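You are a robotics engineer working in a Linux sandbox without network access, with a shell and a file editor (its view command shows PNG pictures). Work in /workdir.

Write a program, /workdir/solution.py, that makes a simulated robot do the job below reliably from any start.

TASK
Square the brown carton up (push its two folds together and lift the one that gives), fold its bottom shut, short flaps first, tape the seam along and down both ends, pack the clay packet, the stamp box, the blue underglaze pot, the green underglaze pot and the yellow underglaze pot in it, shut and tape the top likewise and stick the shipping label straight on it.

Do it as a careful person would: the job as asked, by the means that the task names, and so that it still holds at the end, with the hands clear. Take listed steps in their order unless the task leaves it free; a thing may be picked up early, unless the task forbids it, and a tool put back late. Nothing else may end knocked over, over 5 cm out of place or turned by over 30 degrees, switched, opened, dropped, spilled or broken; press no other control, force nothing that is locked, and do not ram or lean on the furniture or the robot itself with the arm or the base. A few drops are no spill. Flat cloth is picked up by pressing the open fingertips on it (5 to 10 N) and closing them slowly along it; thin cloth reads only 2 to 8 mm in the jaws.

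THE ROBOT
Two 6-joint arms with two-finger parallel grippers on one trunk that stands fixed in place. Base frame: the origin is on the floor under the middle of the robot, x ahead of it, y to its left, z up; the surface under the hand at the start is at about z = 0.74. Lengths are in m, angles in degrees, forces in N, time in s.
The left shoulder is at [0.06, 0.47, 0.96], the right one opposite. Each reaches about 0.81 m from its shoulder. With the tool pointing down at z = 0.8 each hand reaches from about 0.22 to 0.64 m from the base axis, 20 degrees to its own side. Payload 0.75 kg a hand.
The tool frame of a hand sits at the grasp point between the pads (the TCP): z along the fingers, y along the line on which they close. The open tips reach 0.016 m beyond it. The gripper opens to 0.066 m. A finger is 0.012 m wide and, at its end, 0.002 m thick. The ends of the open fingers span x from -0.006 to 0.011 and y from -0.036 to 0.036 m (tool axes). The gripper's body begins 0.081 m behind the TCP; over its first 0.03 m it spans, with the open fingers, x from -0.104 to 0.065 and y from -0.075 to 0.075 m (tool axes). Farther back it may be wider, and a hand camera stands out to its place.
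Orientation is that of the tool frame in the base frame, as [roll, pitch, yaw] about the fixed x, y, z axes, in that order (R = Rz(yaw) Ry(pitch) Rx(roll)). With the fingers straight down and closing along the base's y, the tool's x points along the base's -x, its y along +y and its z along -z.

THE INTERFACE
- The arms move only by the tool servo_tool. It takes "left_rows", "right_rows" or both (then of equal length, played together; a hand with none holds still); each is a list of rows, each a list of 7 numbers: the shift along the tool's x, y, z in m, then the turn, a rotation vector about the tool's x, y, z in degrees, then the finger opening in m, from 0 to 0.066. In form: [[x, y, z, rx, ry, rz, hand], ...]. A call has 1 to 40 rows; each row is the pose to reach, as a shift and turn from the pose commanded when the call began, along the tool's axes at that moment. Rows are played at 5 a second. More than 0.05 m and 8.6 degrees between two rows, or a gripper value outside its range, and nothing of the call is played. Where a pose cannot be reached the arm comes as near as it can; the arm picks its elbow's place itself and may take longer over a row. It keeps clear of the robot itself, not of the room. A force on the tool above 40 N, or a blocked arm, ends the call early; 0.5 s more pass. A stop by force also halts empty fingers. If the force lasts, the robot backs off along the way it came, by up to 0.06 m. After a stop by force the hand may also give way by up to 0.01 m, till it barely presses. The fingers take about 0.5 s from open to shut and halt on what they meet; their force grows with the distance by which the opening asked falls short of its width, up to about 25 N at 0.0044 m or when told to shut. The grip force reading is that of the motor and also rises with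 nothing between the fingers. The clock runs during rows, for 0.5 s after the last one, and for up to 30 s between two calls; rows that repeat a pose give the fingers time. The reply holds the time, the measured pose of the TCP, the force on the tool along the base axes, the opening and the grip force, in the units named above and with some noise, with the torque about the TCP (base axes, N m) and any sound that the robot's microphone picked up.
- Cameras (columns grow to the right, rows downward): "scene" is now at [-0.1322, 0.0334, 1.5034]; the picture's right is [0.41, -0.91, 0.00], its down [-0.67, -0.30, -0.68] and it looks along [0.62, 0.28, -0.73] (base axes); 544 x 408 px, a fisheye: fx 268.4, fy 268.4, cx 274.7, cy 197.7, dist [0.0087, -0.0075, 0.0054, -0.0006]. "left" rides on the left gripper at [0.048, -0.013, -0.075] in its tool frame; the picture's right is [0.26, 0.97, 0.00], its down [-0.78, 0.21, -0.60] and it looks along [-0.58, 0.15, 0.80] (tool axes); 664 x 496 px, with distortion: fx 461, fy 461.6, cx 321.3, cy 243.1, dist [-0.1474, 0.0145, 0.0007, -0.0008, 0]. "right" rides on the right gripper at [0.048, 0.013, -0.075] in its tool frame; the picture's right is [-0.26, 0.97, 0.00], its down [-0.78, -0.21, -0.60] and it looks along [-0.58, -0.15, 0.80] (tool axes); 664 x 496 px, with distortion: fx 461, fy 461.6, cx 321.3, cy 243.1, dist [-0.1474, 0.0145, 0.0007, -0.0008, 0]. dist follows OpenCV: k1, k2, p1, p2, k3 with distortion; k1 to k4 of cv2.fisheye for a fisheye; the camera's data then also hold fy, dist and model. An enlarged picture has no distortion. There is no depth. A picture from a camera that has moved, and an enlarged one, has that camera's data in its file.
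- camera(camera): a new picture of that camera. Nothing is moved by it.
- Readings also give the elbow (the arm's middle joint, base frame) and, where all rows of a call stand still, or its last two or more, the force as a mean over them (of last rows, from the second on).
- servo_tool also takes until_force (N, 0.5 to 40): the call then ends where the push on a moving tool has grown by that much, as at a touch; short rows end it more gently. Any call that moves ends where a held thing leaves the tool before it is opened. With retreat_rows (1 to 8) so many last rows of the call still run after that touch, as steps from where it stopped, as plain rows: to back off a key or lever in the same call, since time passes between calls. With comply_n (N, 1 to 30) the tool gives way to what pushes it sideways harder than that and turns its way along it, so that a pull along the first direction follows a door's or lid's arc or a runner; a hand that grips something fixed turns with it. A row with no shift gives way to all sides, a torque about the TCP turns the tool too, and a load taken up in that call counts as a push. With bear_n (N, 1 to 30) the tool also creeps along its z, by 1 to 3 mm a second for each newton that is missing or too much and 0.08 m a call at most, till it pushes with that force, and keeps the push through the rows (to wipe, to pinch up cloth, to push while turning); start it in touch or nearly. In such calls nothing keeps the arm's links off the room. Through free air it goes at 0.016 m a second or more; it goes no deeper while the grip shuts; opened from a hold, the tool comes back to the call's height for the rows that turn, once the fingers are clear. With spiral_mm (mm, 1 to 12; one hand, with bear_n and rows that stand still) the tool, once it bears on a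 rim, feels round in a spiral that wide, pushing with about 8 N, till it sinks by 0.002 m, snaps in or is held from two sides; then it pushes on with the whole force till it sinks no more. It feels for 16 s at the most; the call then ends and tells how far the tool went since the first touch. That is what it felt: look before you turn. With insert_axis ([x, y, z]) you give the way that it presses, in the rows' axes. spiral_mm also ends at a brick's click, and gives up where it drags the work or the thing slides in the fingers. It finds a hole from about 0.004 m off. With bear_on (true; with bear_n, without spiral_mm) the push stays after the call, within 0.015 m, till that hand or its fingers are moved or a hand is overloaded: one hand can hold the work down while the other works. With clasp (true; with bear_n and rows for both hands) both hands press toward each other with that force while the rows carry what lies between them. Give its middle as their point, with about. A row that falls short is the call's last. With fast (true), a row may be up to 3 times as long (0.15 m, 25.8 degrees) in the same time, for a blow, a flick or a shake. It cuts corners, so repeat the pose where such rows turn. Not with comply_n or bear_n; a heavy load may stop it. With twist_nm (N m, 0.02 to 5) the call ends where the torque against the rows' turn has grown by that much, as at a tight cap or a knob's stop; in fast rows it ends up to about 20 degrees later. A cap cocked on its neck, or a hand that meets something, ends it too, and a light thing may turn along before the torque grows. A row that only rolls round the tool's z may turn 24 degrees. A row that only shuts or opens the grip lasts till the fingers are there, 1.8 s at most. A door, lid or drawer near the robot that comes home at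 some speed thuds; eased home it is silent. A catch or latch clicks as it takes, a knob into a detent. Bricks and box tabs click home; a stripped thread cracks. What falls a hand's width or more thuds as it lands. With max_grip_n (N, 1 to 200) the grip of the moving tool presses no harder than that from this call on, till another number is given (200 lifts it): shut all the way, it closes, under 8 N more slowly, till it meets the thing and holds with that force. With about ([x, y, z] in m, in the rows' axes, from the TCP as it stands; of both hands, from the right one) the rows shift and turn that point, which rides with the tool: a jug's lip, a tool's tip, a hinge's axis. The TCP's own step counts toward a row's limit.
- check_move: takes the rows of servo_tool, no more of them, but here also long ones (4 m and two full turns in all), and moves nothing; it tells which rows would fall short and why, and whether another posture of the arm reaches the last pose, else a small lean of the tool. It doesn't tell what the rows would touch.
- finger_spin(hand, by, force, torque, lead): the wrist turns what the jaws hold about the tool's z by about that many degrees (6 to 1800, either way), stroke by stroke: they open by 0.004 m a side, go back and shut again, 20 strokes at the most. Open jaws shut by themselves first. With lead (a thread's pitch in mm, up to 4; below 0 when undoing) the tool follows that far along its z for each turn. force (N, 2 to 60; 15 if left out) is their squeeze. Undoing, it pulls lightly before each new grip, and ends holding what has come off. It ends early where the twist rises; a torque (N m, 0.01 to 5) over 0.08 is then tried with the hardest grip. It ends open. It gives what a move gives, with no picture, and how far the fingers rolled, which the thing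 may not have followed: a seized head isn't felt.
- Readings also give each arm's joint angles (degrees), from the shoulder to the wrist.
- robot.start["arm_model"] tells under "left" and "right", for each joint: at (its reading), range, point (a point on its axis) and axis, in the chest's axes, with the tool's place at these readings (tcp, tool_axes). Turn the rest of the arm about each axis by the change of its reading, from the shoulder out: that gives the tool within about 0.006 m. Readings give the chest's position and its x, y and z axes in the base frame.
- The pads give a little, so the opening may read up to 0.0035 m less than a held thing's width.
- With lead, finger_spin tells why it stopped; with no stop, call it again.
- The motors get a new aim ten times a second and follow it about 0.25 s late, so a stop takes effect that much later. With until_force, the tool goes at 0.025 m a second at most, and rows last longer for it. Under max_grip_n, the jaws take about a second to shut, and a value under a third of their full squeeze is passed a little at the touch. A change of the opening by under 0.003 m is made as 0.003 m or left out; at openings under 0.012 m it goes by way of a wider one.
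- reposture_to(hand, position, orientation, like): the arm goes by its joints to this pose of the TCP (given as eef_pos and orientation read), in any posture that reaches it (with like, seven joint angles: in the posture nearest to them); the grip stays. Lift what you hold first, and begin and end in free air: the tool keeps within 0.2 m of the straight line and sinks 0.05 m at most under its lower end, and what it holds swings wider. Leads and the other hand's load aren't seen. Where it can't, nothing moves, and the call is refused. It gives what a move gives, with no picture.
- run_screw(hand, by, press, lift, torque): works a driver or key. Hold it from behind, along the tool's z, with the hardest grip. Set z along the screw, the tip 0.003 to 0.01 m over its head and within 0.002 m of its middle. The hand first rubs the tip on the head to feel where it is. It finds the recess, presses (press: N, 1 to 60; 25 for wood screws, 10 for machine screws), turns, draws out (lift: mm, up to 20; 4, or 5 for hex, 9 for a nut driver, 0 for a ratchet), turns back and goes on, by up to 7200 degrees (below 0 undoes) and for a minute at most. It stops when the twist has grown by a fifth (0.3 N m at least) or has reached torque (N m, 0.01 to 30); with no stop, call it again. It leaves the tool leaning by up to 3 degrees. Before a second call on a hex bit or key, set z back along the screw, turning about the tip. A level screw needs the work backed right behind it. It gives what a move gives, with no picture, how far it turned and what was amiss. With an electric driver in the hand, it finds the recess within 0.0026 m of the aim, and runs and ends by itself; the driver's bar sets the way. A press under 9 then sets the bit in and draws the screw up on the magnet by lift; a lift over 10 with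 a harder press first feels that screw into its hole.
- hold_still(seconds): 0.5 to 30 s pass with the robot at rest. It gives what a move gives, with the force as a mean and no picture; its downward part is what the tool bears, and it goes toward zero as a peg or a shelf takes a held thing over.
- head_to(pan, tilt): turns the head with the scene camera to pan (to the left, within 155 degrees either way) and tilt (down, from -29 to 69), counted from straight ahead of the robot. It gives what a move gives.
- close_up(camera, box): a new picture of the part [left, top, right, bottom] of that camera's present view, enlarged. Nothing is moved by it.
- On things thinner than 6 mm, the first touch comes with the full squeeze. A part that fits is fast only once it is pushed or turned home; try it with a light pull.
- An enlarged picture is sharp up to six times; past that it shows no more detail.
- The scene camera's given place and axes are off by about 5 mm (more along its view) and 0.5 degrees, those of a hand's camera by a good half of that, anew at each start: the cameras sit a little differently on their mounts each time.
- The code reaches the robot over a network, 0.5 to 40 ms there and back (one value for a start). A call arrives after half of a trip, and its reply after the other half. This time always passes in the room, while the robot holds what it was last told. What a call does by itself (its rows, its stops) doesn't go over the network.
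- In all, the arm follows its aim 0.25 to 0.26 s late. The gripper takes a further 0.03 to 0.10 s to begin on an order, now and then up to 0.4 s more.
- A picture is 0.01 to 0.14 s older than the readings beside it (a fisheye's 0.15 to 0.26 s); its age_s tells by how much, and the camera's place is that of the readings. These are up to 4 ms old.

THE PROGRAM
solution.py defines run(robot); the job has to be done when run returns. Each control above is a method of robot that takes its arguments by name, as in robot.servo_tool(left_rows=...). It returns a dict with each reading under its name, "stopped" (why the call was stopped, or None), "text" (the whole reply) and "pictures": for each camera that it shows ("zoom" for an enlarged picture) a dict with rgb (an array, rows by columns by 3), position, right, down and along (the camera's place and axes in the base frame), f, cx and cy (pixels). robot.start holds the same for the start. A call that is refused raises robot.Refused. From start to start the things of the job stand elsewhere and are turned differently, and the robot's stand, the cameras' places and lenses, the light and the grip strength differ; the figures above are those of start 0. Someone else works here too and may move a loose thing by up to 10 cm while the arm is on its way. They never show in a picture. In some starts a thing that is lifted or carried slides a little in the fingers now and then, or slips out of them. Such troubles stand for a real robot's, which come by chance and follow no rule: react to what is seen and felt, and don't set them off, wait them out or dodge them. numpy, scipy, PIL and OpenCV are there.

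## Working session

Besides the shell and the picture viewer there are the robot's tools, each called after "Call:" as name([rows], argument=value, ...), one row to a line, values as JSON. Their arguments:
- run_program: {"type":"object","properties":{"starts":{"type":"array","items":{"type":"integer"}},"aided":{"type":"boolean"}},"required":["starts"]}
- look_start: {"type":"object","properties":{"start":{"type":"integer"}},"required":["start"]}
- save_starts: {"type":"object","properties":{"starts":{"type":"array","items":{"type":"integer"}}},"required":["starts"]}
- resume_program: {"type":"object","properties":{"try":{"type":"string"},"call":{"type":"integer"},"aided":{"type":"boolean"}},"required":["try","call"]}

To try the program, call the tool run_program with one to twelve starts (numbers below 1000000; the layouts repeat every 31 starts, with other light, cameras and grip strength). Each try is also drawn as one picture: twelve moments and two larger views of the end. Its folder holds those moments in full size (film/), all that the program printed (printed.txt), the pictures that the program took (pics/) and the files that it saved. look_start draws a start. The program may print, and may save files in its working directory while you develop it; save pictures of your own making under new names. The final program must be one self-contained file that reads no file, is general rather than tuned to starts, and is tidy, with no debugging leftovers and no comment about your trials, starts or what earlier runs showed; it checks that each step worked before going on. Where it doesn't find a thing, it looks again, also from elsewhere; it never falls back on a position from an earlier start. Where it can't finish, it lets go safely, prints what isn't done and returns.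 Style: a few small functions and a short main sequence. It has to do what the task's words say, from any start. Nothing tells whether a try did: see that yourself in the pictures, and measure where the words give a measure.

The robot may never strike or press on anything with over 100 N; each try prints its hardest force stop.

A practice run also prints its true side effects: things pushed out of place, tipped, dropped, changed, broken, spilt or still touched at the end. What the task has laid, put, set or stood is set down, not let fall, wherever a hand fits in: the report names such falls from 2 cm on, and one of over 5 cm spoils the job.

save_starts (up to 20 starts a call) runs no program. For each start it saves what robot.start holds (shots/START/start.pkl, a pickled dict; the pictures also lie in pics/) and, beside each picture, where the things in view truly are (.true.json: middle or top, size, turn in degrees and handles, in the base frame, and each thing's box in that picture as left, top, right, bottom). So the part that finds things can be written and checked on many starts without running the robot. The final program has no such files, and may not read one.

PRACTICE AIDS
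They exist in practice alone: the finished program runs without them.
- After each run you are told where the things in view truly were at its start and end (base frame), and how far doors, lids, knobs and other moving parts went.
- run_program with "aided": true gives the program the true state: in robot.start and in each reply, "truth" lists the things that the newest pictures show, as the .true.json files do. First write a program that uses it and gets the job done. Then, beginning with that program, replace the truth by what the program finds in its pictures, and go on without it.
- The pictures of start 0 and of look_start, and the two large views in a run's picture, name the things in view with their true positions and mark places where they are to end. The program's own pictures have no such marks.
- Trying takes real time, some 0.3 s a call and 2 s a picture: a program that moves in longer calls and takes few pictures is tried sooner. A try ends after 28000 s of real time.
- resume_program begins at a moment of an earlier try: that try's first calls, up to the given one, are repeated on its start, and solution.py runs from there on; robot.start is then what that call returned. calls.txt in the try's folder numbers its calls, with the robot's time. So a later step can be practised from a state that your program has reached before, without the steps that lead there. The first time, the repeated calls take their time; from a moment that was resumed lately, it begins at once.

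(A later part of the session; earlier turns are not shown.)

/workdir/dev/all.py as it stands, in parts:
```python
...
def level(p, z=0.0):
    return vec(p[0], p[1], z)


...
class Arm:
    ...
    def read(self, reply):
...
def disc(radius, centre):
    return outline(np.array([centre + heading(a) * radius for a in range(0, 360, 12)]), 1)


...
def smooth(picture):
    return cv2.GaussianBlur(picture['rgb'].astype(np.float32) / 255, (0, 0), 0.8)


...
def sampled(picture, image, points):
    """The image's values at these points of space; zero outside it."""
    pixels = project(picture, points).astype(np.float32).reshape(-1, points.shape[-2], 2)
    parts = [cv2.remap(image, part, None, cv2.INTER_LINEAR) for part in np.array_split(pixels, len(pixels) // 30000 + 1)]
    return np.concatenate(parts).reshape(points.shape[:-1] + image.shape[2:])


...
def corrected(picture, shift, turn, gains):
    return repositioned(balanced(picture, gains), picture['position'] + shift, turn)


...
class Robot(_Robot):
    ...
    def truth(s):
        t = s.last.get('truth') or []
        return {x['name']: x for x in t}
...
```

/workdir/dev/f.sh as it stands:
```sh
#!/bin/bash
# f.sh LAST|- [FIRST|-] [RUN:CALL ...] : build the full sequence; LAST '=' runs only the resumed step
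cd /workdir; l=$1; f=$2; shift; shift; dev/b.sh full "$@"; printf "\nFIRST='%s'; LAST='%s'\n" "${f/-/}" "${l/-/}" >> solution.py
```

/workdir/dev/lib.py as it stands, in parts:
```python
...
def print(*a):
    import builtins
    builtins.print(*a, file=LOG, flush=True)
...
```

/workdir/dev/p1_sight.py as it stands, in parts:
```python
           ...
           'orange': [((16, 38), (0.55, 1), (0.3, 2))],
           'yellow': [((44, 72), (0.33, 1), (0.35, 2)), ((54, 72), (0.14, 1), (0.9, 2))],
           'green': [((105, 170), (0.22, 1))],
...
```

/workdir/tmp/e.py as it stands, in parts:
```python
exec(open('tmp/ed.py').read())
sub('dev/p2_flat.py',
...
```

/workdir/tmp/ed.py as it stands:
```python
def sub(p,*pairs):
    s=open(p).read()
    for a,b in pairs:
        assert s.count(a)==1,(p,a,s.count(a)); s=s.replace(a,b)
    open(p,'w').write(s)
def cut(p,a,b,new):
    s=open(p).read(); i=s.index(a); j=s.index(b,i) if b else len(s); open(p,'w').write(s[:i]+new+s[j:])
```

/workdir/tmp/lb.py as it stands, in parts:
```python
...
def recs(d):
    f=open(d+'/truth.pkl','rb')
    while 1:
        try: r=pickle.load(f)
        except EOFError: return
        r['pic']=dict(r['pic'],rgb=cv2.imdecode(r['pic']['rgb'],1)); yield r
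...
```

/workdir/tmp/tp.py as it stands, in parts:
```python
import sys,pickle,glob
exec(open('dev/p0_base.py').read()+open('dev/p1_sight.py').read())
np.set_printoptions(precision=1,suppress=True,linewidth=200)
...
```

View /workdir/tmp/m.png

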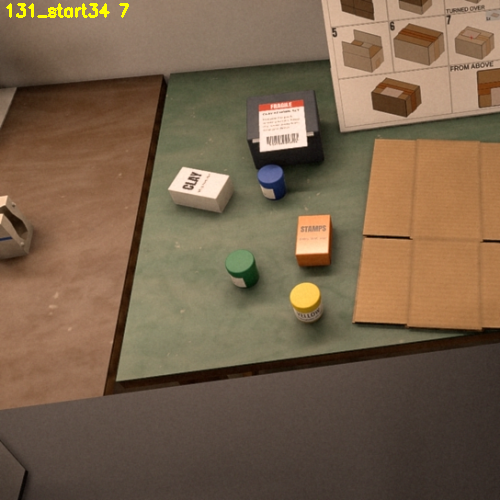

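```bash
cd /workdir; cat > tmp/yl2.py <<'E'
import sys,glob; sys.path[:0]=['dev','tmp']
from all import *
from lb import recs
import os
O=[]
for d in glob.glob('runs/1[0-9][0-9]_start*'):
  if not os.path.exists(d+'/truth.pkl'): continue
  k=0
  for r in recs(d):
    if r['n']>7: break
    k+=r['cam']=='zoom'
    if r['n']==7 and k==4 and r['truth']:
        p=corrected(r['pic'],*r['correction']); T={x['name']:x for x in r['truth']}; hsv=cv2.cvtColor(smooth(p),cv2.COLOR_RGB2HSV)
        f=lambda n,z,rad:np.median(sampled(p,hsv,(disc(rad,Z*z).body+level(T[n]['centre']))[None])[0],0).round(2).tolist()
        O.append((d[5:],*[[round(x,2) for x in f(*a)] for a in(('yellow underglaze pot',.786,.018),('stamp box',.772,.022),('brown carton',.75,.04))]))
for o in sorted(O,key=lambda o:o[1][0])[:5]: print(*o)
for o in sorted(O,key=lambda o:-o[2][0]*(o[2][1]>.4))[:3]: print(*o)
for o in sorted(O,key=lambda o:-o[3][0])[:3]+sorted(O,key=lambda o:o[3][0])[:2]: print(*o)
E
python3 tmp/yl2.py
```

```text
131_start34 [42.5, 0.58, 0.99] [21.48, 0.3, 0.95] [34.94, 0.41, 0.61]
134_start95 [44.26, 0.6, 0.98] [26.96, 0.56, 0.83] [34.89, 0.42, 0.6]
134_start104 [46.19, 0.59, 0.94] [29.55, 0.71, 0.79] [34.64, 0.42, 0.62]
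138_start122 [46.92, 0.6, 0.9] [23.52, 0.46, 0.79] [34.54, 0.42, 0.56]
142_start136 [47.01, 0.6, 0.91] [217.17, 0.03, 1.0] [33.77, 0.42, 0.62]
130_start26 [61.02, 0.43, 0.97] [31.33, 0.43, 0.91] [34.75, 0.41, 0.73]
100_start20 [52.09, 0.59, 0.96] [30.9, 0.44, 0.89] [33.76, 0.41, 0.74]
138_start123 [52.04, 0.58, 1.0] [30.85, 0.6, 0.91] [33.54, 0.43, 0.73]
138_start120 [52.09, 0.6, 0.8] [29.53, 0.54, 0.77] [37.8, 0.43, 0.54]
131_start41 [63.99, 0.41, 0.96] [91.49, 0.06, 0.97] [37.1, 0.4, 0.67]
134_start93 [47.84, 0.59, 0.88] [30.03, 0.66, 0.75] [36.88, 0.42, 0.56]
149_start1094 [60.11, 0.22, 1.0] [61.08, 0.02, 0.99] [32.46, 0.4, 0.88]
134_start102 [47.27, 0.6, 0.94] [24.08, 0.37, 0.93] [33.19, 0.42, 0.64]
```

```bash
cd /workdir; python3 - <<'E'
exec(open('tmp/ed.py').read())
sub('dev/p1_sight.py',("""'yellow': [((44, 72), (0.33, 1), (0.35, 2)), ((54, 72), (0.14, 1), (0.9, 2))]""","""'yellow': [((38, 72), (0.52, 1), (0.6, 2)), ((44, 72), (0.33, 1), (0.35, 2)), ((54, 72), (0.14, 1), (0.9, 2))]"""))
E
dev/f.sh - - >/dev/null; (python3 tmp/rg2.py | tail -3) ; grep -n "errors" runs/142_start131/log.txt runs/142_start135/log.txt; awk '/## long /,/strip/' runs/142_start131/log.txt | grep -v "patch\|score" | cut -c1-170 | head -60
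```

```text
yellow pot [(0.74, '130_start29'), (0.74, '131_start29'), (0.74, '149_start1094')] 4
blue pot [(0.65, '131_start34'), (0.71, '131_start52'), (0.71, '134_start104')] 3
green pot [(0.65, '149_start133'), (0.66, '131_start40'), (0.66, '138_start122')] 3
runs/142_start131/log.txt:2:23 errors left [ 0.5 -0.2 -0.2 -2.1  1.4  0.9] 0,-1,5 27 of 35
runs/142_start131/log.txt:3:39 errors right [-0.7 -0.3  0.2 -0.2  2.   0.6] -3,-3,-1 34 of 35
runs/142_start135/log.txt:2:24 errors left [ 0.5 -0.4  0.6 -1.1 -1.5 -0.1] 0,4,3 30 of 31
runs/142_start135/log.txt:3:41 errors right [-0.6 -0.5  0.5  2.5 -1.6 -2.8] -3,1,1 34 of 35
## long 165
7,6 -6,1 l:115,-7,-56 r:-109,5,-56 L7,79,26 e-4,-3,8 R5,-70,56 e-2,1,-1 bb=3 bt=1 fb=19 lb=94 lw=87 rb=96
7,6 -6,-1 l:114,-8,-56 r:-110,5,-56 L7,79,26 e-4,-3,8 R4,-48,42 e-4,0,-6 bb=4 bt=1 fb=44 lb=94 lw=88 rb=96
6,0 0,0 l:114,-4,-56 r:-110,8,-56 L7,71,56 e1,0,-1 R3,-28,8 e-1,3,3 bb=15 fb=90 ft=-2 lb=94 lw=88 rb=96
6,1 10,0 l:114,-4,-56 r:-110,8,-56 L7,58,53 e9,7,3 R3,-28,7 e-1,3,3 bb=30 fb=90 ft=-2 lb=94 lw=88 rb=96
8,1 8,0 l:114,-4,-56 r:-110,8,-56 L7,55,51 e7,5,1 R3,-28,7 e-2,3,3 bb=33 fb=90 ft=-2 lb=94 lw=88 rb=96
10,1 -3,0 l:114,-4,-56 r:-110,8,-56 L10,33,27 e3,3,-6 R3,-28,7 e-2,2,3 bb=72 fb=90 ft=-2 lb=94 lw=88 rb=96
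 l:114,-4,-56 r:-110,8,-56 L10,28,11 e4,4,7 R2,-28,7 e-1,2,3 bb=90 fb=90 ft=-2 lb=94 lw=88 rb=96
186 box 394,-82,927 138 skew -2 err 2,0 0,1 52,88,88,84 bb=52 fb=90 lb=94 rb=96
192 box 390,-84,927 138 skew -3 err 2,1 0,-1 90,94,92,93 bb=90 fb=91 lb=100 rb=96
   gun 451,-440,769 1 0,0,0 -10
   ! 196 persist>seal>tape>take_gun>try_gun>gets_through stopped in row 5 (right hand): the force on the tool changed by as much as was asked; the commanded pose now lies
196 R p459,-439,801 e0,0,0 r0,0,0 f-1,0,2 w56 q5,25,110,1,42,-168 |
   gun 459,-439,769 1 0,0,0 -10
   ! 204 persist>seal>tape>take_gun>try_gun>gets_through stopped in row 6 (right hand): the force on the tool changed by as much as was asked; the commanded pose now lies
204 R p463,-438,791 e0,0,0 r0,0,0 f0,0,0 w56 q5,27,108,0,42,-168 |
   gun 465,-438,769 1 0,0,0 -9
220 seen -106,18,44 held -6,2,0 -1,12,-1
-155,40 115 pv 13 1 true -157,15,36 be 114 ln 1 f 6,-7,-7 l:110,-9,-60 bb=76 fb=81
-150,-42 134 pv 14 1 true -152,19,-45 be 133 ln 2 f 4,-3,-4 l:110,-9,-60 bb=76 fb=80
-126,-42 134 pv 14 1 true -127,17,-53 be 134 ln 1 f -7,7,-5 l:110,-9,-60 bb=76 fb=80
   ! 225 persist>seal>tape>roll_tape>roll_up_far_end>go>gets_through heard: rip
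-125,-32 134,9 pv 13 -5 true -112,15,-44 be 130 ln -1 f -7,1,-7 l:124,-11,-60 bb=77 fb=81
   ! 226 persist>seal>tape>roll_tape>roll_up_far_end>go>gets_through heard: rip
-125,8 130,8 pv 13 -5 true -110,15,-2 be 127 ln -1 f -5,1,-5 l:126,-11,-60 bb=76 fb=80
-125,14 124,1 pv 13 -1 true -118,16,4 be 123 ln 1 f -7,9,-2 l:126,-11,-60 bb=76 fb=80
-120,38 116 pv 13 -1 true -124,12,26 be 115 ln 1 f -1,1,-7 l:126,-11,-60 bb=76 fb=80
-94,30 108 pv 14 -1 true -104,13,22 be 106 ln 2 f -6,8,0 l:126,-11,-60 bb=76 fb=80
230 seen -107,15,30 miss 0,0,0
-89,28 107 pv 13 0 true -100,1,25 be 105 ln -1 f 1,-8,-6 l:126,-11,-60 bb=76 fb=80
-89,12 103,1,9 pv 14 0 true -108,-8,-14 be 101 ln -3 f -4,6,-2 l:126,-11,-60 bb=76 fb=80
   sunk 0.0204
-120,47 116 pv 13 0 true -123,2,42 be 115 ln -2 f 5,-8,-8 l:126,-11,-60 bb=76 fb=80
-86,39 108 pv 13 0 true -89,2,31 be 107 ln -2 f -4,9,-2 l:126,-11,-60 bb=76 fb=80
235 seen -93,4,39 miss 0,0,0
-86,37 107 pv 13 0 true -90,2,29 be 106 ln -2 f -5,9,-1 l:126,-11,-60 bb=76 fb=80
   ! 237 persist>seal>tape>roll_tape>roll_along_seam>land>go>gets_through heard: rip
-86,12 103,1,9 pv 13 3 true -89,1,12 be 104 ln -1 f -5,4,9 l:126,-11,-60
   sunk -0.0014
   ! 238 persist>seal>tape>roll_tape>roll_along_seam>follow>go>gets_through heard: rip
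-75,12 99,1,9 pv 13 3 true -70,-1,11 be 101 ln -1 f -3,5,8 l:126,-11,-60
239 seen -73,-1,12 miss 0,0,0
   ! 240 persist>seal>tape>roll_tape>roll_along_seam>follow>go>gets_through heard: rip
-50,12 93,1,9 pv 12 2 true -45,-3,11 be 95 ln 0 f -2,5,8 l:126,-11,-60
241 seen -47,-2,12 miss 0,0,0
   ! 242 persist>seal>tape>roll_tape>roll_along_seam>follow>go>gets_through heard: rip
-15,12 84,1,9 pv 11 1 true -13,-4,10 be 84 ln 1 f -1,5,9 l:126,-11,-60
243 seen -13,-5,12 miss 0,0,1
   ! 245 persist>seal>tape>roll_tape>roll_along_seam>follow>go>gets_through heard: rip
20,12 76,1,9 pv 9 0 true 21,-4,10 be 75 ln 1 f -1,-3,5 l:126,-11,-60
246 seen 17,-4,12 miss 0,0,1
   ! 247 persist>seal>tape>roll_tape>roll_along_seam>follow>go>gets_through heard: rip
55,12 68,1,9 pv 8 -1 true 53,-8,10 be 65 ln 1 f -4,-2,6 l:126,-11,-60
248 seen 52,-8,12 miss -1,0,1
   ! 249 persist>seal>tape>roll_tape>roll_along_seam>go>gets_through heard: rip, rip
100,12 61,1,8 pv 7 -3 true 101,-9,10 be 57 ln 2 f -5,-4,2 l:126,-11,-60
104,14 60,0,1 pv 6 0 true 106,-14,9 be 58 ln 1 f -4,-4,-4 l:126,-11,-60
110,24 50 pv 6 1 true 116,-16,17 be 49 ln 5 f -4,-3,-5 l:126,-11,-60
112,22 30 pv 6 1 true 114,-17,15 be 29 ln 10 f -3,-3,-4 l:126,-11,-60
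253 seen 111,-7,22 miss -3,0,2
```

```bash
cd /workdir; grep -H "stopped in row" runs/1[2-4]?_start*/log.txt | sed -E 's/runs\/([0-9]+_start[0-9]+)\/log.txt: +! ([0-9]+) (\S+) stopped in row [0-9]+ \((\w+)[^:]*: (.{28}).*/\1 \3 \4 \5/' | sed 's/persist>//; s/>gets_through//' | awk '{k=$2" "$3" "$4" "$5" "$6" "$7" "$8; c[k]++; r[k]=r[k]" "$1} END{for(k in c) print c[k],k,"::",substr(r[k],1,110)}' | sort -rn | head -30; grep -H "again" runs/1[2-4]?_start*/log.txt | cut -c6-; grep -B12 -A6 "again" runs/142_start135/log.txt | cut -c1-160
```

```text
123 clear_the_table>shift>set_down left the force on the tool ::  122_start0 122_start0 122_start1 122_start1 122_start1 122_start10 122_start16 122_start16 122_start16 122_st
66 pack_all>pack>set_down left the force on the tool ::  122_start0 122_start12 122_start12 122_start12 122_start12 122_start12 122_start12 122_start12 122_start12 12
10 seal>shut_long_flaps>fold_long_flaps>bear left the arm was blocked (hand ::  122_start12 122_start12 122_start12 122_start12 122_start12 122_start12 122_start12 122_start12 122_start12 1
8 seal>shut_long_flaps>fold_long_flaps>bear left the arm was blocked; the ::  122_start12 122_start12 122_start12 122_start12 122_start12 125_start11 125_start11 127_start8
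8 flare>lay_far_flap_out>bear left the force on the tool ::  122_start12 122_start12 122_start12 122_start12 122_start12 122_start12 122_start12 122_start12
7 pack_all>pack>pick>lift left the held thing left the ::  127_start6 131_start34 131_start52 132_start27 132_start78 134_start96 142_start137
6 clear_the_table>shift>pick>lift left the held thing left the ::  127_start8 130_start25 131_start37 134_start101 138_start124 149_start1099
4 seal>tape>take_gun>try_gun right the held thing left the ::  130_start26 131_start43 142_start136 149_start1010
4 open_carton>overfold>push_past_square right the force on the tool ::  125_start16 125_start6 125_start6 125_start6
4 open_carton>lift_fold right the force on the tool ::  125_start16 125_start8 125_start8 125_start8
4 clear_the_table>shift>pick>lift left the force on the tool ::  132_start86 134_start93 138_start124 138_start124
3 stick_label>take_label left the force on the tool ::  125_start16 125_start16 125_start3
3 shut_short_flaps>fold_short_flaps right the force on the tool ::  125_start11 127_start8 127_start8
3 seal>slide_to>take_by_corners>fly right the force on the tool ::  127_start8 127_start8 132_start53
3 seal>shut_long_flaps>fold_long_flaps>bear left the force on the tool ::  122_start12 122_start12 127_start6
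3 open_carton>overfold right the held thing left the ::  121_start2 134_start100 149_start1089
3 lay_far_flap_out>bear left the force on the tool ::  123_start12 123_start12 123_start12
2 stick_label>take_label left the held thing left the ::  125_start3 131_start34
2 seal>tape>take_gun>try_gun right the force on the tool ::  142_start131 142_start131
2 seal>slide_to>take_by_corners>fly left the force on the tool ::  132_start53 132_start53
2 seal>shut_long_flaps>fold_long_flaps right the force on the tool ::  122_start12 122_start12
2 seal>shut_long_flaps>fold_long_flaps left the force on the tool ::  122_start12 122_start12
2 pack_all>pack>pick>lift left the force on the tool ::  130_start27 138_start124
2 clear_the_table>shift>travel>swing>fly left the held thing left the ::  127_start6 130_start26
1 turn_over>take_by_corners>fly right the force on the tool ::  122_start1
1 stick_label>take_label left the arm was blocked (hand ::  125_start16
1 seal>tape>take_gun>try_gun>fly right the held thing left the ::  132_start53
1 open_carton>bring_flat_in>slide_flat right the force on the tool ::  128_start23
1 clear_the_table>shift>set_down right the force on the tool ::  131_start52
1 clear_the_table>shift>fly left the held thing left the ::  138_start124
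131_start53/log.txt:   again the roller misses the top
132_start53/log.txt:   again the roller has caught
142_start135/log.txt:   again the tape has not taken hold
   score 0.113 52,88,90,85
186 box 391,-94,927 142 skew -1 err 4,1 0,1 52,88,90,85 bb=52 fb=90 lb=93 rb=96
   score 0.11 92,95,92,88
192 box 388,-93,927 142 skew -2 err 2,2 0,1 92,95,92,88 bb=90 fb=90 lb=95 rb=96
   gun 458,-566,769 -8 0,0,0 8
   gun score 0.68 -8,-3,-5
205 seen -105,-9,41 held -6,1,-17 -2,10,0
-155,40 115 pv 12 1 true -156,20,35 be 115 ln 2 f 8,-9,-10 l:111,-7,-60
-150,-42 134 pv 12 1 true -150,19,-47 be 134 ln 2 f 10,-8,-6 l:111,-7,-60
-126,-42 134 pv 12 1 true -127,19,-54 be 134 ln 2 f -9,9,-4 l:111,-7,-60
-125,-32 134,9 pv 13 -8 true -126,22,-56 be 128 ln 1 f -10,3,-6 l:111,-7,-60
-125,8 130,8 pv 12 -8 true -126,22,-14 be 124 ln 1 f -6,0,-7 l:111,-7,-60
   again the tape has not taken hold
   ! no IK 212 right 6 629,-254,1087 d 0.605 persist>seal>tape>roll_tape>gets_through
   strip False
   back 6,3,0 8
   score 0.105 83,90,60,84
225 box 369,-64,927 129 skew -3 err 2,3 -1,-1 83,90,60,84 fb=53 rb=96
   score 0.135 53,90,59,84
```

Call:
run_program(starts=[1094,130,86,34,129,1021,1027,1077,1104,1090,1113,1081], aided=true)

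```text
start 1094: the program ran to its end; ended at 1211 s after 581 calls; force stops 0; side effects: none; picture: runs/150_start1094/film.png
truly, at the start (base frame, m): brown carton middle [0.363, -0.195, 0.742], turned -86.0 degrees; clay packet middle [0.446, 0.2, 0.759], turned 29.0 degrees; brown carton inside top [0.314, -0.198, 0.818], turned -86.0 degrees; stamp box middle [0.42, -0.003, 0.756], turned 84.0 degrees; blue underglaze pot middle [0.304, 0.158, 0.763], turned 99.0 degrees; green underglaze pot middle [0.534, -0.096, 0.763], turned 158.0 degrees; yellow underglaze pot middle [0.318, 0.009, 0.763], turned -107.0 degrees; shipping label middle [0.624, 0.099, 0.815], turned -82.0 degrees; brown carton left wall middle [0.361, -0.16, 0.748], turned to 2.0 degrees (shut 90.0, open 0.0); brown carton left top flap middle [0.451, -0.154, 0.748], turned to 0.0 degrees (shut 90.0, open 0.0); brown carton left bottom flap middle [0.271, -0.166, 0.748], turned to 0.0 degrees (shut 90.0, open 0.0); brown carton front top flap middle [0.457, -0.188, 0.742], turned to 0.0 degrees (shut 90.0, open 0.0); brown carton front bottom flap middle [0.27, -0.201, 0.742], turned to 0.0 degrees (shut 90.0, open 0.0); brown carton back wall middle [0.373, -0.344, 0.751], turned to 178.0 degrees (shut 90.0, open 0.0); brown carton back top flap middle [0.467, -0.338, 0.751], turned to 0.0 degrees (shut 90.0, open 0.0); brown carton back bottom flap middle [0.28, -0.35, 0.751], turned to 0.0 degrees (shut 90.0, open 0.0)
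truly, at the end (base frame, m): brown carton middle [0.43, -0.037, 0.797], turned -43.0 degrees; yellow underglaze pot middle [0.369, -0.074, 0.768], turned -61.0 degrees; shipping label middle [0.397, -0.071, 0.855], turned -134.0 degrees; middle mould piece middle [0.435, 0.563, 0.779], turned -98.0 degrees; middle mould piece middle [0.5, 0.478, 0.779], turned -85.0 degrees; red wedge middle [0.425, 0.686, 0.797], turned -90.0 degrees; red tape gun middle [0.477, -0.522, 0.769], turned 11.0 degrees; pressure block middle [0.545, 0.565, 0.775], turned -86.0 degrees; brown carton back top flap middle [0.355, -0.125, 0.853], turned to 90.3 degrees (shut 90.0, open 0.0); brown carton right top flap middle [0.432, -0.146, 0.849], turned to 90.8 degrees (shut 90.0, open 0.0); slip funnel middle [0.425, 0.737, 0.769], turned -90.0 degrees; brown carton back wall middle [0.329, -0.152, 0.797], turned to 92.5 degrees (shut 90.0, open 0.0); brown carton right wall middle [0.46, -0.171, 0.797], turned to 87.5 degrees (shut 90.0, open 0.0)
truly, parts that move: brown carton left wall turns from 90 (shut) to 0 (open) degrees: 2 at the start, 2 to 135 on the way, 87.5 at the end; brown carton left top flap turns from 90 (shut) to 0 (open) degrees: 0 at the start, -84.5 to 156.4 on the way, 94.2 at the end; brown carton left bottom flap turns from 90 (shut) to 0 (open) degrees: 0 at the start, -2.4 to 154.2 on the way, 89.7 at the end; brown carton front top flap turns from 90 (shut) to 0 (open) degrees: 0 at the start, -122.1 to 90.5 on the way, 90.4 at the end; brown carton front bottom flap turns from 90 (shut) to 0 (open) degrees: 0 at the start, -33.5 to 90.5 on the way, 90 at the end; brown carton back wall turns from 90 (shut) to 0 (open) degrees: 178 at the start, 45 to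 178 on the way, 92.5 at the end; brown carton back top flap turns from 90 (shut) to 0 (open) degrees: 0 at the start, -32.3 to 90.5 on the way, 90.3 at the end; brown carton back bottom flap turns from 90 (shut) to 0 (open) degrees: 0 at the start, -32 to 90.5 on the way, 90 at the end

start 130: the program ran to its end; ended at 1150 s after 554 calls; force stops 0; side effects: none; picture: runs/150_start130/film.png
truly, at the start (base frame, m): brown carton middle [0.409, -0.134, 0.742], turned -70.0 degrees; clay packet middle [0.486, 0.181, 0.759], turned -129.0 degrees; brown carton inside top [0.362, -0.15, 0.818], turned -70.0 degrees; stamp box middle [0.43, 0.047, 0.756], turned -86.0 degrees; blue underglaze pot middle [0.298, 0.126, 0.763], turned 48.0 degrees; green underglaze pot middle [0.39, 0.123, 0.763], turned -71.0 degrees; yellow underglaze pot middle [0.332, 0.046, 0.763], turned 60.0 degrees; shipping label middle [0.587, 0.101, 0.815], turned -87.0 degrees; brown carton left bottom flap middle [0.312, -0.131, 0.748], turned to 0.0 degrees (shut 90.0, open 0.0); brown carton front bottom flap middle [0.32, -0.165, 0.742], turned to 0.0 degrees (shut 90.0, open 0.0); brown carton left wall middle [0.397, -0.101, 0.748], turned to 2.0 degrees (shut 90.0, open 0.0); brown carton back bottom flap middle [0.371, -0.306, 0.751], turned to 0.0 degrees (shut 90.0, open 0.0); brown carton left top flap middle [0.481, -0.07, 0.748], turned to 0.0 degrees (shut 90.0, open 0.0); brown carton back wall middle [0.459, -0.275, 0.751], turned to 178.0 degrees (shut 90.0, open 0.0); brown carton front top flap middle [0.497, -0.102, 0.742], turned to 0.0 degrees (shut 90.0, open 0.0); brown carton back top flap middle [0.547, -0.243, 0.751], turned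 to 0.0 degrees (shut 90.0, open 0.0)
truly, at the end (base frame, m): brown carton middle [0.431, -0.04, 0.797], turned -40.0 degrees; yellow underglaze pot middle [0.372, -0.088, 0.768], turned 115.0 degrees; shipping label middle [0.404, -0.081, 0.855], turned -131.0 degrees; middle mould piece middle [0.435, 0.564, 0.779], turned -98.0 degrees; middle mould piece middle [0.5, 0.479, 0.779], turned -85.0 degrees; red wedge middle [0.425, 0.686, 0.797], turned -90.0 degrees; red tape gun middle [0.487, -0.491, 0.769], turned 13.0 degrees; pressure block middle [0.545, 0.565, 0.775], turned -86.0 degrees; brown carton back top flap middle [0.362, -0.133, 0.853], turned to 90.2 degrees (shut 90.0, open 0.0); brown carton back wall middle [0.337, -0.162, 0.797], turned to 92.3 degrees (shut 90.0, open 0.0); brown carton right top flap middle [0.44, -0.149, 0.848], turned to 91.1 degrees (shut 90.0, open 0.0); slip funnel middle [0.425, 0.737, 0.769], turned -90.0 degrees; brown carton right wall middle [0.47, -0.173, 0.797], turned to 87.7 degrees (shut 90.0, open 0.0)
truly, parts that move: brown carton left bottom flap turns from 90 (shut) to 0 (open) degrees: 0 at the start, -1.3 to 154.6 on the way, 89.7 at the end; brown carton front bottom flap turns from 90 (shut) to 0 (open) degrees: 0 at the start, -32.4 to 90.7 on the way, 90 at the end; brown carton left wall turns from 90 (shut) to 0 (open) degrees: 2 at the start, 2 to 135 on the way, 87.7 at the end; brown carton back bottom flap turns from 90 (shut) to 0 (open) degrees: 0 at the start, -31.6 to 90.5 on the way, 90 at the end; brown carton left top flap turns from 90 (shut) to 0 (open) degrees: 0 at the start, -85.7 to 156.4 on the way, 94.2 at the end; brown carton back wall turns from 90 (shut) to 0 (open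) degrees: 178 at the start, 45 to 178 on the way, 92.3 at the end; brown carton front top flap turns from 90 (shut) to 0 (open) degrees: 0 at the start, -123.3 to 90.5 on the way, 90.4 at the end; brown carton back top flap turns from 90 (shut) to 0 (open) degrees: 0 at the start, -32.9 to 90.6 on the way, 90.2 at the end

start 86: the program ran to its end; ended at 306 s after 147 calls; force stops 3, the hardest at 42 N; side effects: carton right is still touched; picture: runs/150_start86/film.png
truly, at the start (base frame, m): brown carton middle [0.454, -0.101, 0.742], turned -73.0 degrees; clay packet middle [0.479, 0.312, 0.759], turned -62.0 degrees; brown carton inside top [0.406, -0.116, 0.818], turned -73.0 degrees; stamp box middle [0.488, 0.105, 0.756], turned -90.0 degrees; blue underglaze pot middle [0.332, 0.331, 0.763], turned 44.0 degrees; green underglaze pot middle [0.32, 0.24, 0.763], turned -124.0 degrees; yellow underglaze pot middle [0.404, 0.141, 0.763], turned 51.0 degrees; shipping label middle [0.583, 0.153, 0.815], turned -84.0 degrees; brown carton left bottom flap middle [0.357, -0.094, 0.748], turned to 0.0 degrees (shut 90.0, open 0.0); brown carton front bottom flap middle [0.364, -0.129, 0.742], turned to 0.0 degrees (shut 90.0, open 0.0); brown carton left wall middle [0.443, -0.068, 0.748], turned to 2.0 degrees (shut 90.0, open 0.0); brown carton back bottom flap middle [0.408, -0.272, 0.751], turned to 0.0 degrees (shut 90.0, open 0.0); brown carton back wall middle [0.497, -0.245, 0.751], turned to 178.0 degrees (shut 90.0, open 0.0); brown carton left top flap middle [0.529, -0.041, 0.748], turned to 0.0 degrees (shut 90.0, open 0.0); brown carton front top flap middle [0.543, -0.074, 0.742], turned to 0.0 degrees (shut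 90.0, open 0.0); brown carton back top flap middle [0.587, -0.217, 0.751], turned to 0.0 degrees (shut 90.0, open 0.0)
truly, at the end (base frame, m): brown carton middle [0.356, -0.008, 0.742], turned -87.0 degrees; clay packet middle [0.26, 0.45, 0.759], turned -90.0 degrees; brown carton inside top [0.306, -0.011, 0.818], turned -87.0 degrees; stamp box middle [0.364, 0.45, 0.756], turned -90.0 degrees; blue underglaze pot middle [0.265, 0.54, 0.763], turned 44.0 degrees; green underglaze pot middle [0.324, 0.54, 0.763], turned -125.0 degrees; yellow underglaze pot middle [0.382, 0.539, 0.763], turned 55.0 degrees; shipping label middle [0.583, 0.153, 0.815], turned -84.0 degrees; brown carton right wall middle [0.364, -0.181, 0.785], turned to 35.2 degrees (shut 90.0, open 0.0); brown carton left wall middle [0.353, 0.041, 0.788], turned to 35.2 degrees (shut 90.0, open 0.0); brown carton back wall middle [0.361, -0.131, 0.832], turned to 144.8 degrees (shut 90.0, open 0.0); brown carton right bottom flap middle [0.274, -0.185, 0.785], turned to -0.1 degrees (shut 90.0, open 0.0); brown carton left bottom flap middle [0.263, 0.037, 0.788], turned to 0.4 degrees (shut 90.0, open 0.0); brown carton right top flap middle [0.453, -0.176, 0.785], turned to -0.0 degrees (shut 90.0, open 0.0); brown carton back bottom flap middle [0.267, -0.135, 0.832], turned to 0.5 degrees (shut 90.0, open 0.0); brown carton left top flap middle [0.443, 0.045, 0.788], turned to 0.0 degrees (shut 90.0, open 0.0)
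truly, parts that move: brown carton left bottom flap turns from 90 (shut) to 0 (open) degrees: 0 at the start, 0 to 0.4 on the way, 0.4 at the end; brown carton front bottom flap turns from 90 (shut) to 0 (open) degrees: 0 at the start, 0 to 0.4 on the way, 0.4 at the end; brown carton left wall turns from 90 (shut) to 0 (open) degrees: 2 at the start, 2 to 84.1 on the way, 35.2 at the end; brown carton back bottom flap turns from 90 (shut) to 0 (open) degrees: 0 at the start, 0 to 0.5 on the way, 0.5 at the end; brown carton back wall turns from 90 (shut) to 0 (open) degrees: 178 at the start, 96 to 178 on the way, 144.8 at the end; brown carton left top flap turns from 90 (shut) to 0 (open) degrees: 0 at the start, 0 to 0 on the way, 0 at the end; brown carton front top flap turns from 90 (shut) to 0 (open) degrees: 0 at the start, 0 to 0 on the way, 0 at the end; brown carton back top flap turns from 90 (shut) to 0 (open) degrees: 0 at the start, 0 to 0 on the way, 0 at the end

start 34: the program ran to its end; ended at 1170 s after 574 calls; force stops 0; side effects: none; picture: runs/150_start34/film.png
truly, at the start (base frame, m): brown carton middle [0.361, -0.134, 0.742], turned -11.0 degrees; clay packet middle [0.554, 0.242, 0.759], turned -22.0 degrees; brown carton inside top [0.351, -0.183, 0.818], turned -11.0 degrees; stamp box middle [0.425, 0.062, 0.756], turned -95.0 degrees; blue underglaze pot middle [0.548, 0.125, 0.763], turned 167.0 degrees; green underglaze pot middle [0.381, 0.168, 0.763], turned 168.0 degrees; yellow underglaze pot middle [0.31, 0.076, 0.763], turned -85.0 degrees; shipping label middle [0.629, 0.1, 0.815], turned -88.0 degrees; brown carton left wall middle [0.326, -0.127, 0.748], turned to 2.0 degrees (shut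 90.0, open 0.0); brown carton left top flap middle [0.344, -0.039, 0.748], turned to 0.0 degrees (shut 90.0, open 0.0); brown carton left bottom flap middle [0.309, -0.216, 0.748], turned to 0.0 degrees (shut 90.0, open 0.0); brown carton front top flap middle [0.379, -0.042, 0.742], turned to 0.0 degrees (shut 90.0, open 0.0); brown carton front bottom flap middle [0.343, -0.226, 0.742], turned to 0.0 degrees (shut 90.0, open 0.0); brown carton back wall middle [0.508, -0.163, 0.751], turned to 178.0 degrees (shut 90.0, open 0.0); brown carton back top flap middle [0.526, -0.071, 0.751], turned to 0.0 degrees (shut 90.0, open 0.0); brown carton back bottom flap middle [0.49, -0.255, 0.751], turned to 0.0 degrees (shut 90.0, open 0.0)
truly, at the end (base frame, m): brown carton middle [0.43, -0.048, 0.797], turned -40.0 degrees; yellow underglaze pot middle [0.369, -0.096, 0.768], turned -33.0 degrees; shipping label middle [0.402, -0.088, 0.855], turned -130.0 degrees; middle mould piece middle [0.435, 0.614, 0.779], turned -98.0 degrees; middle mould piece middle [0.5, 0.529, 0.779], turned -85.0 degrees; red wedge middle [0.425, 0.736, 0.797], turned -90.0 degrees; brown carton back top flap middle [0.361, -0.141, 0.853], turned to 90.3 degrees (shut 90.0, open 0.0); pressure block middle [0.545, 0.615, 0.775], turned -86.0 degrees; red tape gun middle [0.536, -0.52, 0.769], turned 10.0 degrees; brown carton back wall middle [0.336, -0.17, 0.797], turned to 92.6 degrees (shut 90.0, open 0.0); brown carton right top flap middle [0.438, -0.158, 0.849], turned to 90.8 degrees (shut 90.0, open 0.0); brown carton right wall middle [0.468, -0.181, 0.797], turned to 87.4 degrees (shut 90.0, open 0.0)
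truly, parts that move: brown carton left wall turns from 90 (shut) to 0 (open) degrees: 2 at the start, 2 to 135 on the way, 87.4 at the end; brown carton left top flap turns from 90 (shut) to 0 (open) degrees: 0 at the start, -85.8 to 156 on the way, 94 at the end; brown carton left bottom flap turns from 90 (shut) to 0 (open) degrees: 0 at the start, -0.9 to 154.3 on the way, 89.7 at the end; brown carton front top flap turns from 90 (shut) to 0 (open) degrees: 0 at the start, -124.1 to 90.4 on the way, 90.4 at the end; brown carton front bottom flap turns from 90 (shut) to 0 (open) degrees: 0 at the start, -34.4 to 90.5 on the way, 90 at the end; brown carton back wall turns from 90 (shut) to 0 (open) degrees: 178 at the start, 45 to 178 on the way, 92.6 at the end; brown carton back top flap turns from 90 (shut) to 0 (open) degrees: 0 at the start, -33.9 to 90.5 on the way, 90.3 at the end; brown carton back bottom flap turns from 90 (shut) to 0 (open) degrees: 0 at the start, -33.2 to 90.5 on the way, 90 at the end

start 129: the program ran to its end; ended at 1160 s after 557 calls; force stops 0; side effects: none; picture: runs/150_start129/film.png
truly, at the start (base frame, m): brown carton middle [0.388, -0.106, 0.742], turned -81.0 degrees; clay packet middle [0.54, 0.319, 0.759], turned -61.0 degrees; brown carton inside top [0.339, -0.114, 0.818], turned -81.0 degrees; stamp box middle [0.465, 0.139, 0.756], turned -99.0 degrees; blue underglaze pot middle [0.369, 0.176, 0.763], turned -87.0 degrees; green underglaze pot middle [0.318, 0.311, 0.763], turned 55.0 degrees; yellow underglaze pot middle [0.404, 0.058, 0.763], turned -6.0 degrees; shipping label middle [0.574, 0.175, 0.815], turned -92.0 degrees; brown carton left bottom flap middle [0.294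, -0.086, 0.748], turned to 0.0 degrees (shut 90.0, open 0.0); brown carton front bottom flap middle [0.295, -0.121, 0.742], turned to 0.0 degrees (shut 90.0, open 0.0); brown carton left wall middle [0.382, -0.071, 0.748], turned to 2.0 degrees (shut 90.0, open 0.0); brown carton back bottom flap middle [0.32, -0.269, 0.751], turned to 0.0 degrees (shut 90.0, open 0.0); brown carton left top flap middle [0.471, -0.057, 0.748], turned to 0.0 degrees (shut 90.0, open 0.0); brown carton front top flap middle [0.481, -0.091, 0.742], turned to 0.0 degrees (shut 90.0, open 0.0); brown carton back wall middle [0.412, -0.254, 0.751], turned to 178.0 degrees (shut 90.0, open 0.0); brown carton back top flap middle [0.505, -0.239, 0.751], turned to 0.0 degrees (shut 90.0, open 0.0)
truly, at the end (base frame, m): brown carton middle [0.444, -0.044, 0.797], turned -38.0 degrees; yellow underglaze pot middle [0.387, -0.09, 0.768], turned 47.0 degrees; shipping label middle [0.417, -0.088, 0.855], turned -129.0 degrees; red tape gun middle [0.458, -0.478, 0.769], turned 9.0 degrees; middle mould piece middle [0.5, 0.579, 0.779], turned -85.0 degrees; middle mould piece middle [0.435, 0.664, 0.779], turned -98.0 degrees; brown carton back top flap middle [0.377, -0.138, 0.853], turned to 90.1 degrees (shut 90.0, open 0.0); brown carton back wall middle [0.354, -0.168, 0.797], turned to 92.5 degrees (shut 90.0, open 0.0); brown carton right top flap middle [0.456, -0.153, 0.849], turned to 90.5 degrees (shut 90.0, open 0.0); pressure block middle [0.545, 0.665, 0.775], turned -86.0 degrees; red wedge middle [0.425, 0.786, 0.797], turned -90.0 degrees; brown carton right wall middle [0.487, -0.175, 0.797], turned to 87.5 degrees (shut 90.0, open 0.0)
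truly, parts that move: brown carton left bottom flap turns from 90 (shut) to 0 (open) degrees: 0 at the start, -1.3 to 154.2 on the way, 89.7 at the end; brown carton front bottom flap turns from 90 (shut) to 0 (open) degrees: 0 at the start, -30.4 to 90.4 on the way, 90 at the end; brown carton left wall turns from 90 (shut) to 0 (open) degrees: 2 at the start, 2 to 135 on the way, 87.5 at the end; brown carton back bottom flap turns from 90 (shut) to 0 (open) degrees: 0 at the start, -35.6 to 90.5 on the way, 90 at the end; brown carton left top flap turns from 90 (shut) to 0 (open) degrees: 0 at the start, -84.5 to 155.3 on the way, 93.6 at the end; brown carton front top flap turns from 90 (shut) to 0 (open) degrees: 0 at the start, -118 to 90.4 on the way, 90.4 at the end; brown carton back wall turns from 90 (shut) to 0 (open) degrees: 178 at the start, 45 to 178 on the way, 92.5 at the end; brown carton back top flap turns from 90 (shut) to 0 (open) degrees: 0 at the start, -33.1 to 90.4 on the way, 90.1 at the end

start 1021: the program ran to its end; ended at 1141 s after 554 calls; force stops 0; side effects: none; picture: runs/150_start1021/film.png
truly, at the start (base frame, m): brown carton middle [0.465, -0.074, 0.742], turned -99.0 degrees; clay packet middle [0.361, 0.208, 0.759], turned 133.0 degrees; brown carton inside top [0.416, -0.067, 0.818], turned -99.0 degrees; stamp box middle [0.478, 0.199, 0.756], turned 85.0 degrees; blue underglaze pot middle [0.393, 0.317, 0.763], turned 101.0 degrees; green underglaze pot middle [0.444, 0.104, 0.763], turned 153.0 degrees; yellow underglaze pot middle [0.513, 0.293, 0.763], turned -92.0 degrees; shipping label middle [0.654, 0.251, 0.815], turned -80.0 degrees; brown carton left bottom flap middle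 [0.381, -0.026, 0.748], turned to 0.0 degrees (shut 90.0, open 0.0); brown carton front bottom flap middle [0.372, -0.06, 0.742], turned to 0.0 degrees (shut 90.0, open 0.0); brown carton left wall middle [0.47, -0.04, 0.748], turned to 2.0 degrees (shut 90.0, open 0.0); brown carton back bottom flap middle [0.349, -0.208, 0.751], turned to 0.0 degrees (shut 90.0, open 0.0); brown carton back wall middle [0.442, -0.223, 0.751], turned to 178.0 degrees (shut 90.0, open 0.0); brown carton left top flap middle [0.559, -0.053, 0.748], turned to 0.0 degrees (shut 90.0, open 0.0); brown carton front top flap middle [0.557, -0.088, 0.742], turned to 0.0 degrees (shut 90.0, open 0.0); brown carton back top flap middle [0.535, -0.237, 0.751], turned to 0.0 degrees (shut 90.0, open 0.0)
truly, at the end (base frame, m): brown carton middle [0.433, -0.046, 0.797], turned -38.0 degrees; yellow underglaze pot middle [0.375, -0.092, 0.768], turned -43.0 degrees; shipping label middle [0.409, -0.089, 0.855], turned -129.0 degrees; middle mould piece middle [0.485, 0.663, 0.779], turned -98.0 degrees; middle mould piece middle [0.55, 0.578, 0.779], turned -85.0 degrees; brown carton back top flap middle [0.366, -0.14, 0.853], turned to 90.3 degrees (shut 90.0, open 0.0); brown carton back wall middle [0.342, -0.17, 0.797], turned to 92.2 degrees (shut 90.0, open 0.0); brown carton right top flap middle [0.445, -0.155, 0.848], turned to 91.0 degrees (shut 90.0, open 0.0); red tape gun middle [0.59, -0.464, 0.769], turned -11.0 degrees; brown carton right wall middle [0.475, -0.177, 0.797], turned to 87.8 degrees (shut 90.0, open 0.0)
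truly, parts that move: brown carton left bottom flap turns from 90 (shut) to 0 (open) degrees: 0 at the start, -2 to 154.3 on the way, 89.7 at the end; brown carton front bottom flap turns from 90 (shut) to 0 (open) degrees: 0 at the start, -32.6 to 90.7 on the way, 90 at the end; brown carton left wall turns from 90 (shut) to 0 (open) degrees: 2 at the start, 2 to 135 on the way, 87.8 at the end; brown carton back bottom flap turns from 90 (shut) to 0 (open) degrees: 0 at the start, -32.2 to 90.6 on the way, 90 at the end; brown carton back wall turns from 90 (shut) to 0 (open) degrees: 178 at the start, 45 to 178 on the way, 92.2 at the end; brown carton left top flap turns from 90 (shut) to 0 (open) degrees: 0 at the start, -84.9 to 156 on the way, 94 at the end; brown carton front top flap turns from 90 (shut) to 0 (open) degrees: 0 at the start, -127.8 to 90.5 on the way, 90.4 at the end; brown carton back top flap turns from 90 (shut) to 0 (open) degrees: 0 at the start, -33.3 to 90.6 on the way, 90.3 at the end

start 1027: the program ran to its end; ended at 1163 s after 566 calls; force stops 0; side effects: none; picture: runs/150_start1027/film.png
truly, at the start (base frame, m): brown carton middle [0.505, -0.113, 0.742], turned -109.0 degrees; clay packet middle [0.492, 0.232, 0.759], turned -147.0 degrees; brown carton inside top [0.458, -0.097, 0.818], turned -109.0 degrees; stamp box middle [0.433, 0.072, 0.756], turned 70.0 degrees; blue underglaze pot middle [0.313, 0.171, 0.763], turned 173.0 degrees; green underglaze pot middle [0.348, 0.104, 0.763], turned 59.0 degrees; yellow underglaze pot middle [0.373, 0.293, 0.763], turned -79.0 degrees; shipping label middle [0.635, 0.142, 0.815], turned -90.0 degrees; brown carton front bottom flap middle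 [0.416, -0.083, 0.742], turned to 0.0 degrees (shut 90.0, open 0.0); brown carton left bottom flap middle [0.431, -0.051, 0.748], turned to 0.0 degrees (shut 90.0, open 0.0); brown carton back bottom flap middle [0.368, -0.225, 0.751], turned to 0.0 degrees (shut 90.0, open 0.0); brown carton left wall middle [0.516, -0.08, 0.748], turned to 2.0 degrees (shut 90.0, open 0.0); brown carton back wall middle [0.457, -0.255, 0.751], turned to 178.0 degrees (shut 90.0, open 0.0); label feeder middle [0.661, 0.142, 0.777], turned -90.0 degrees; middle mould piece middle [0.55, 0.528, 0.779], turned -85.0 degrees; brown carton left top flap middle [0.602, -0.109, 0.748], turned to 0.0 degrees (shut 90.0, open 0.0)
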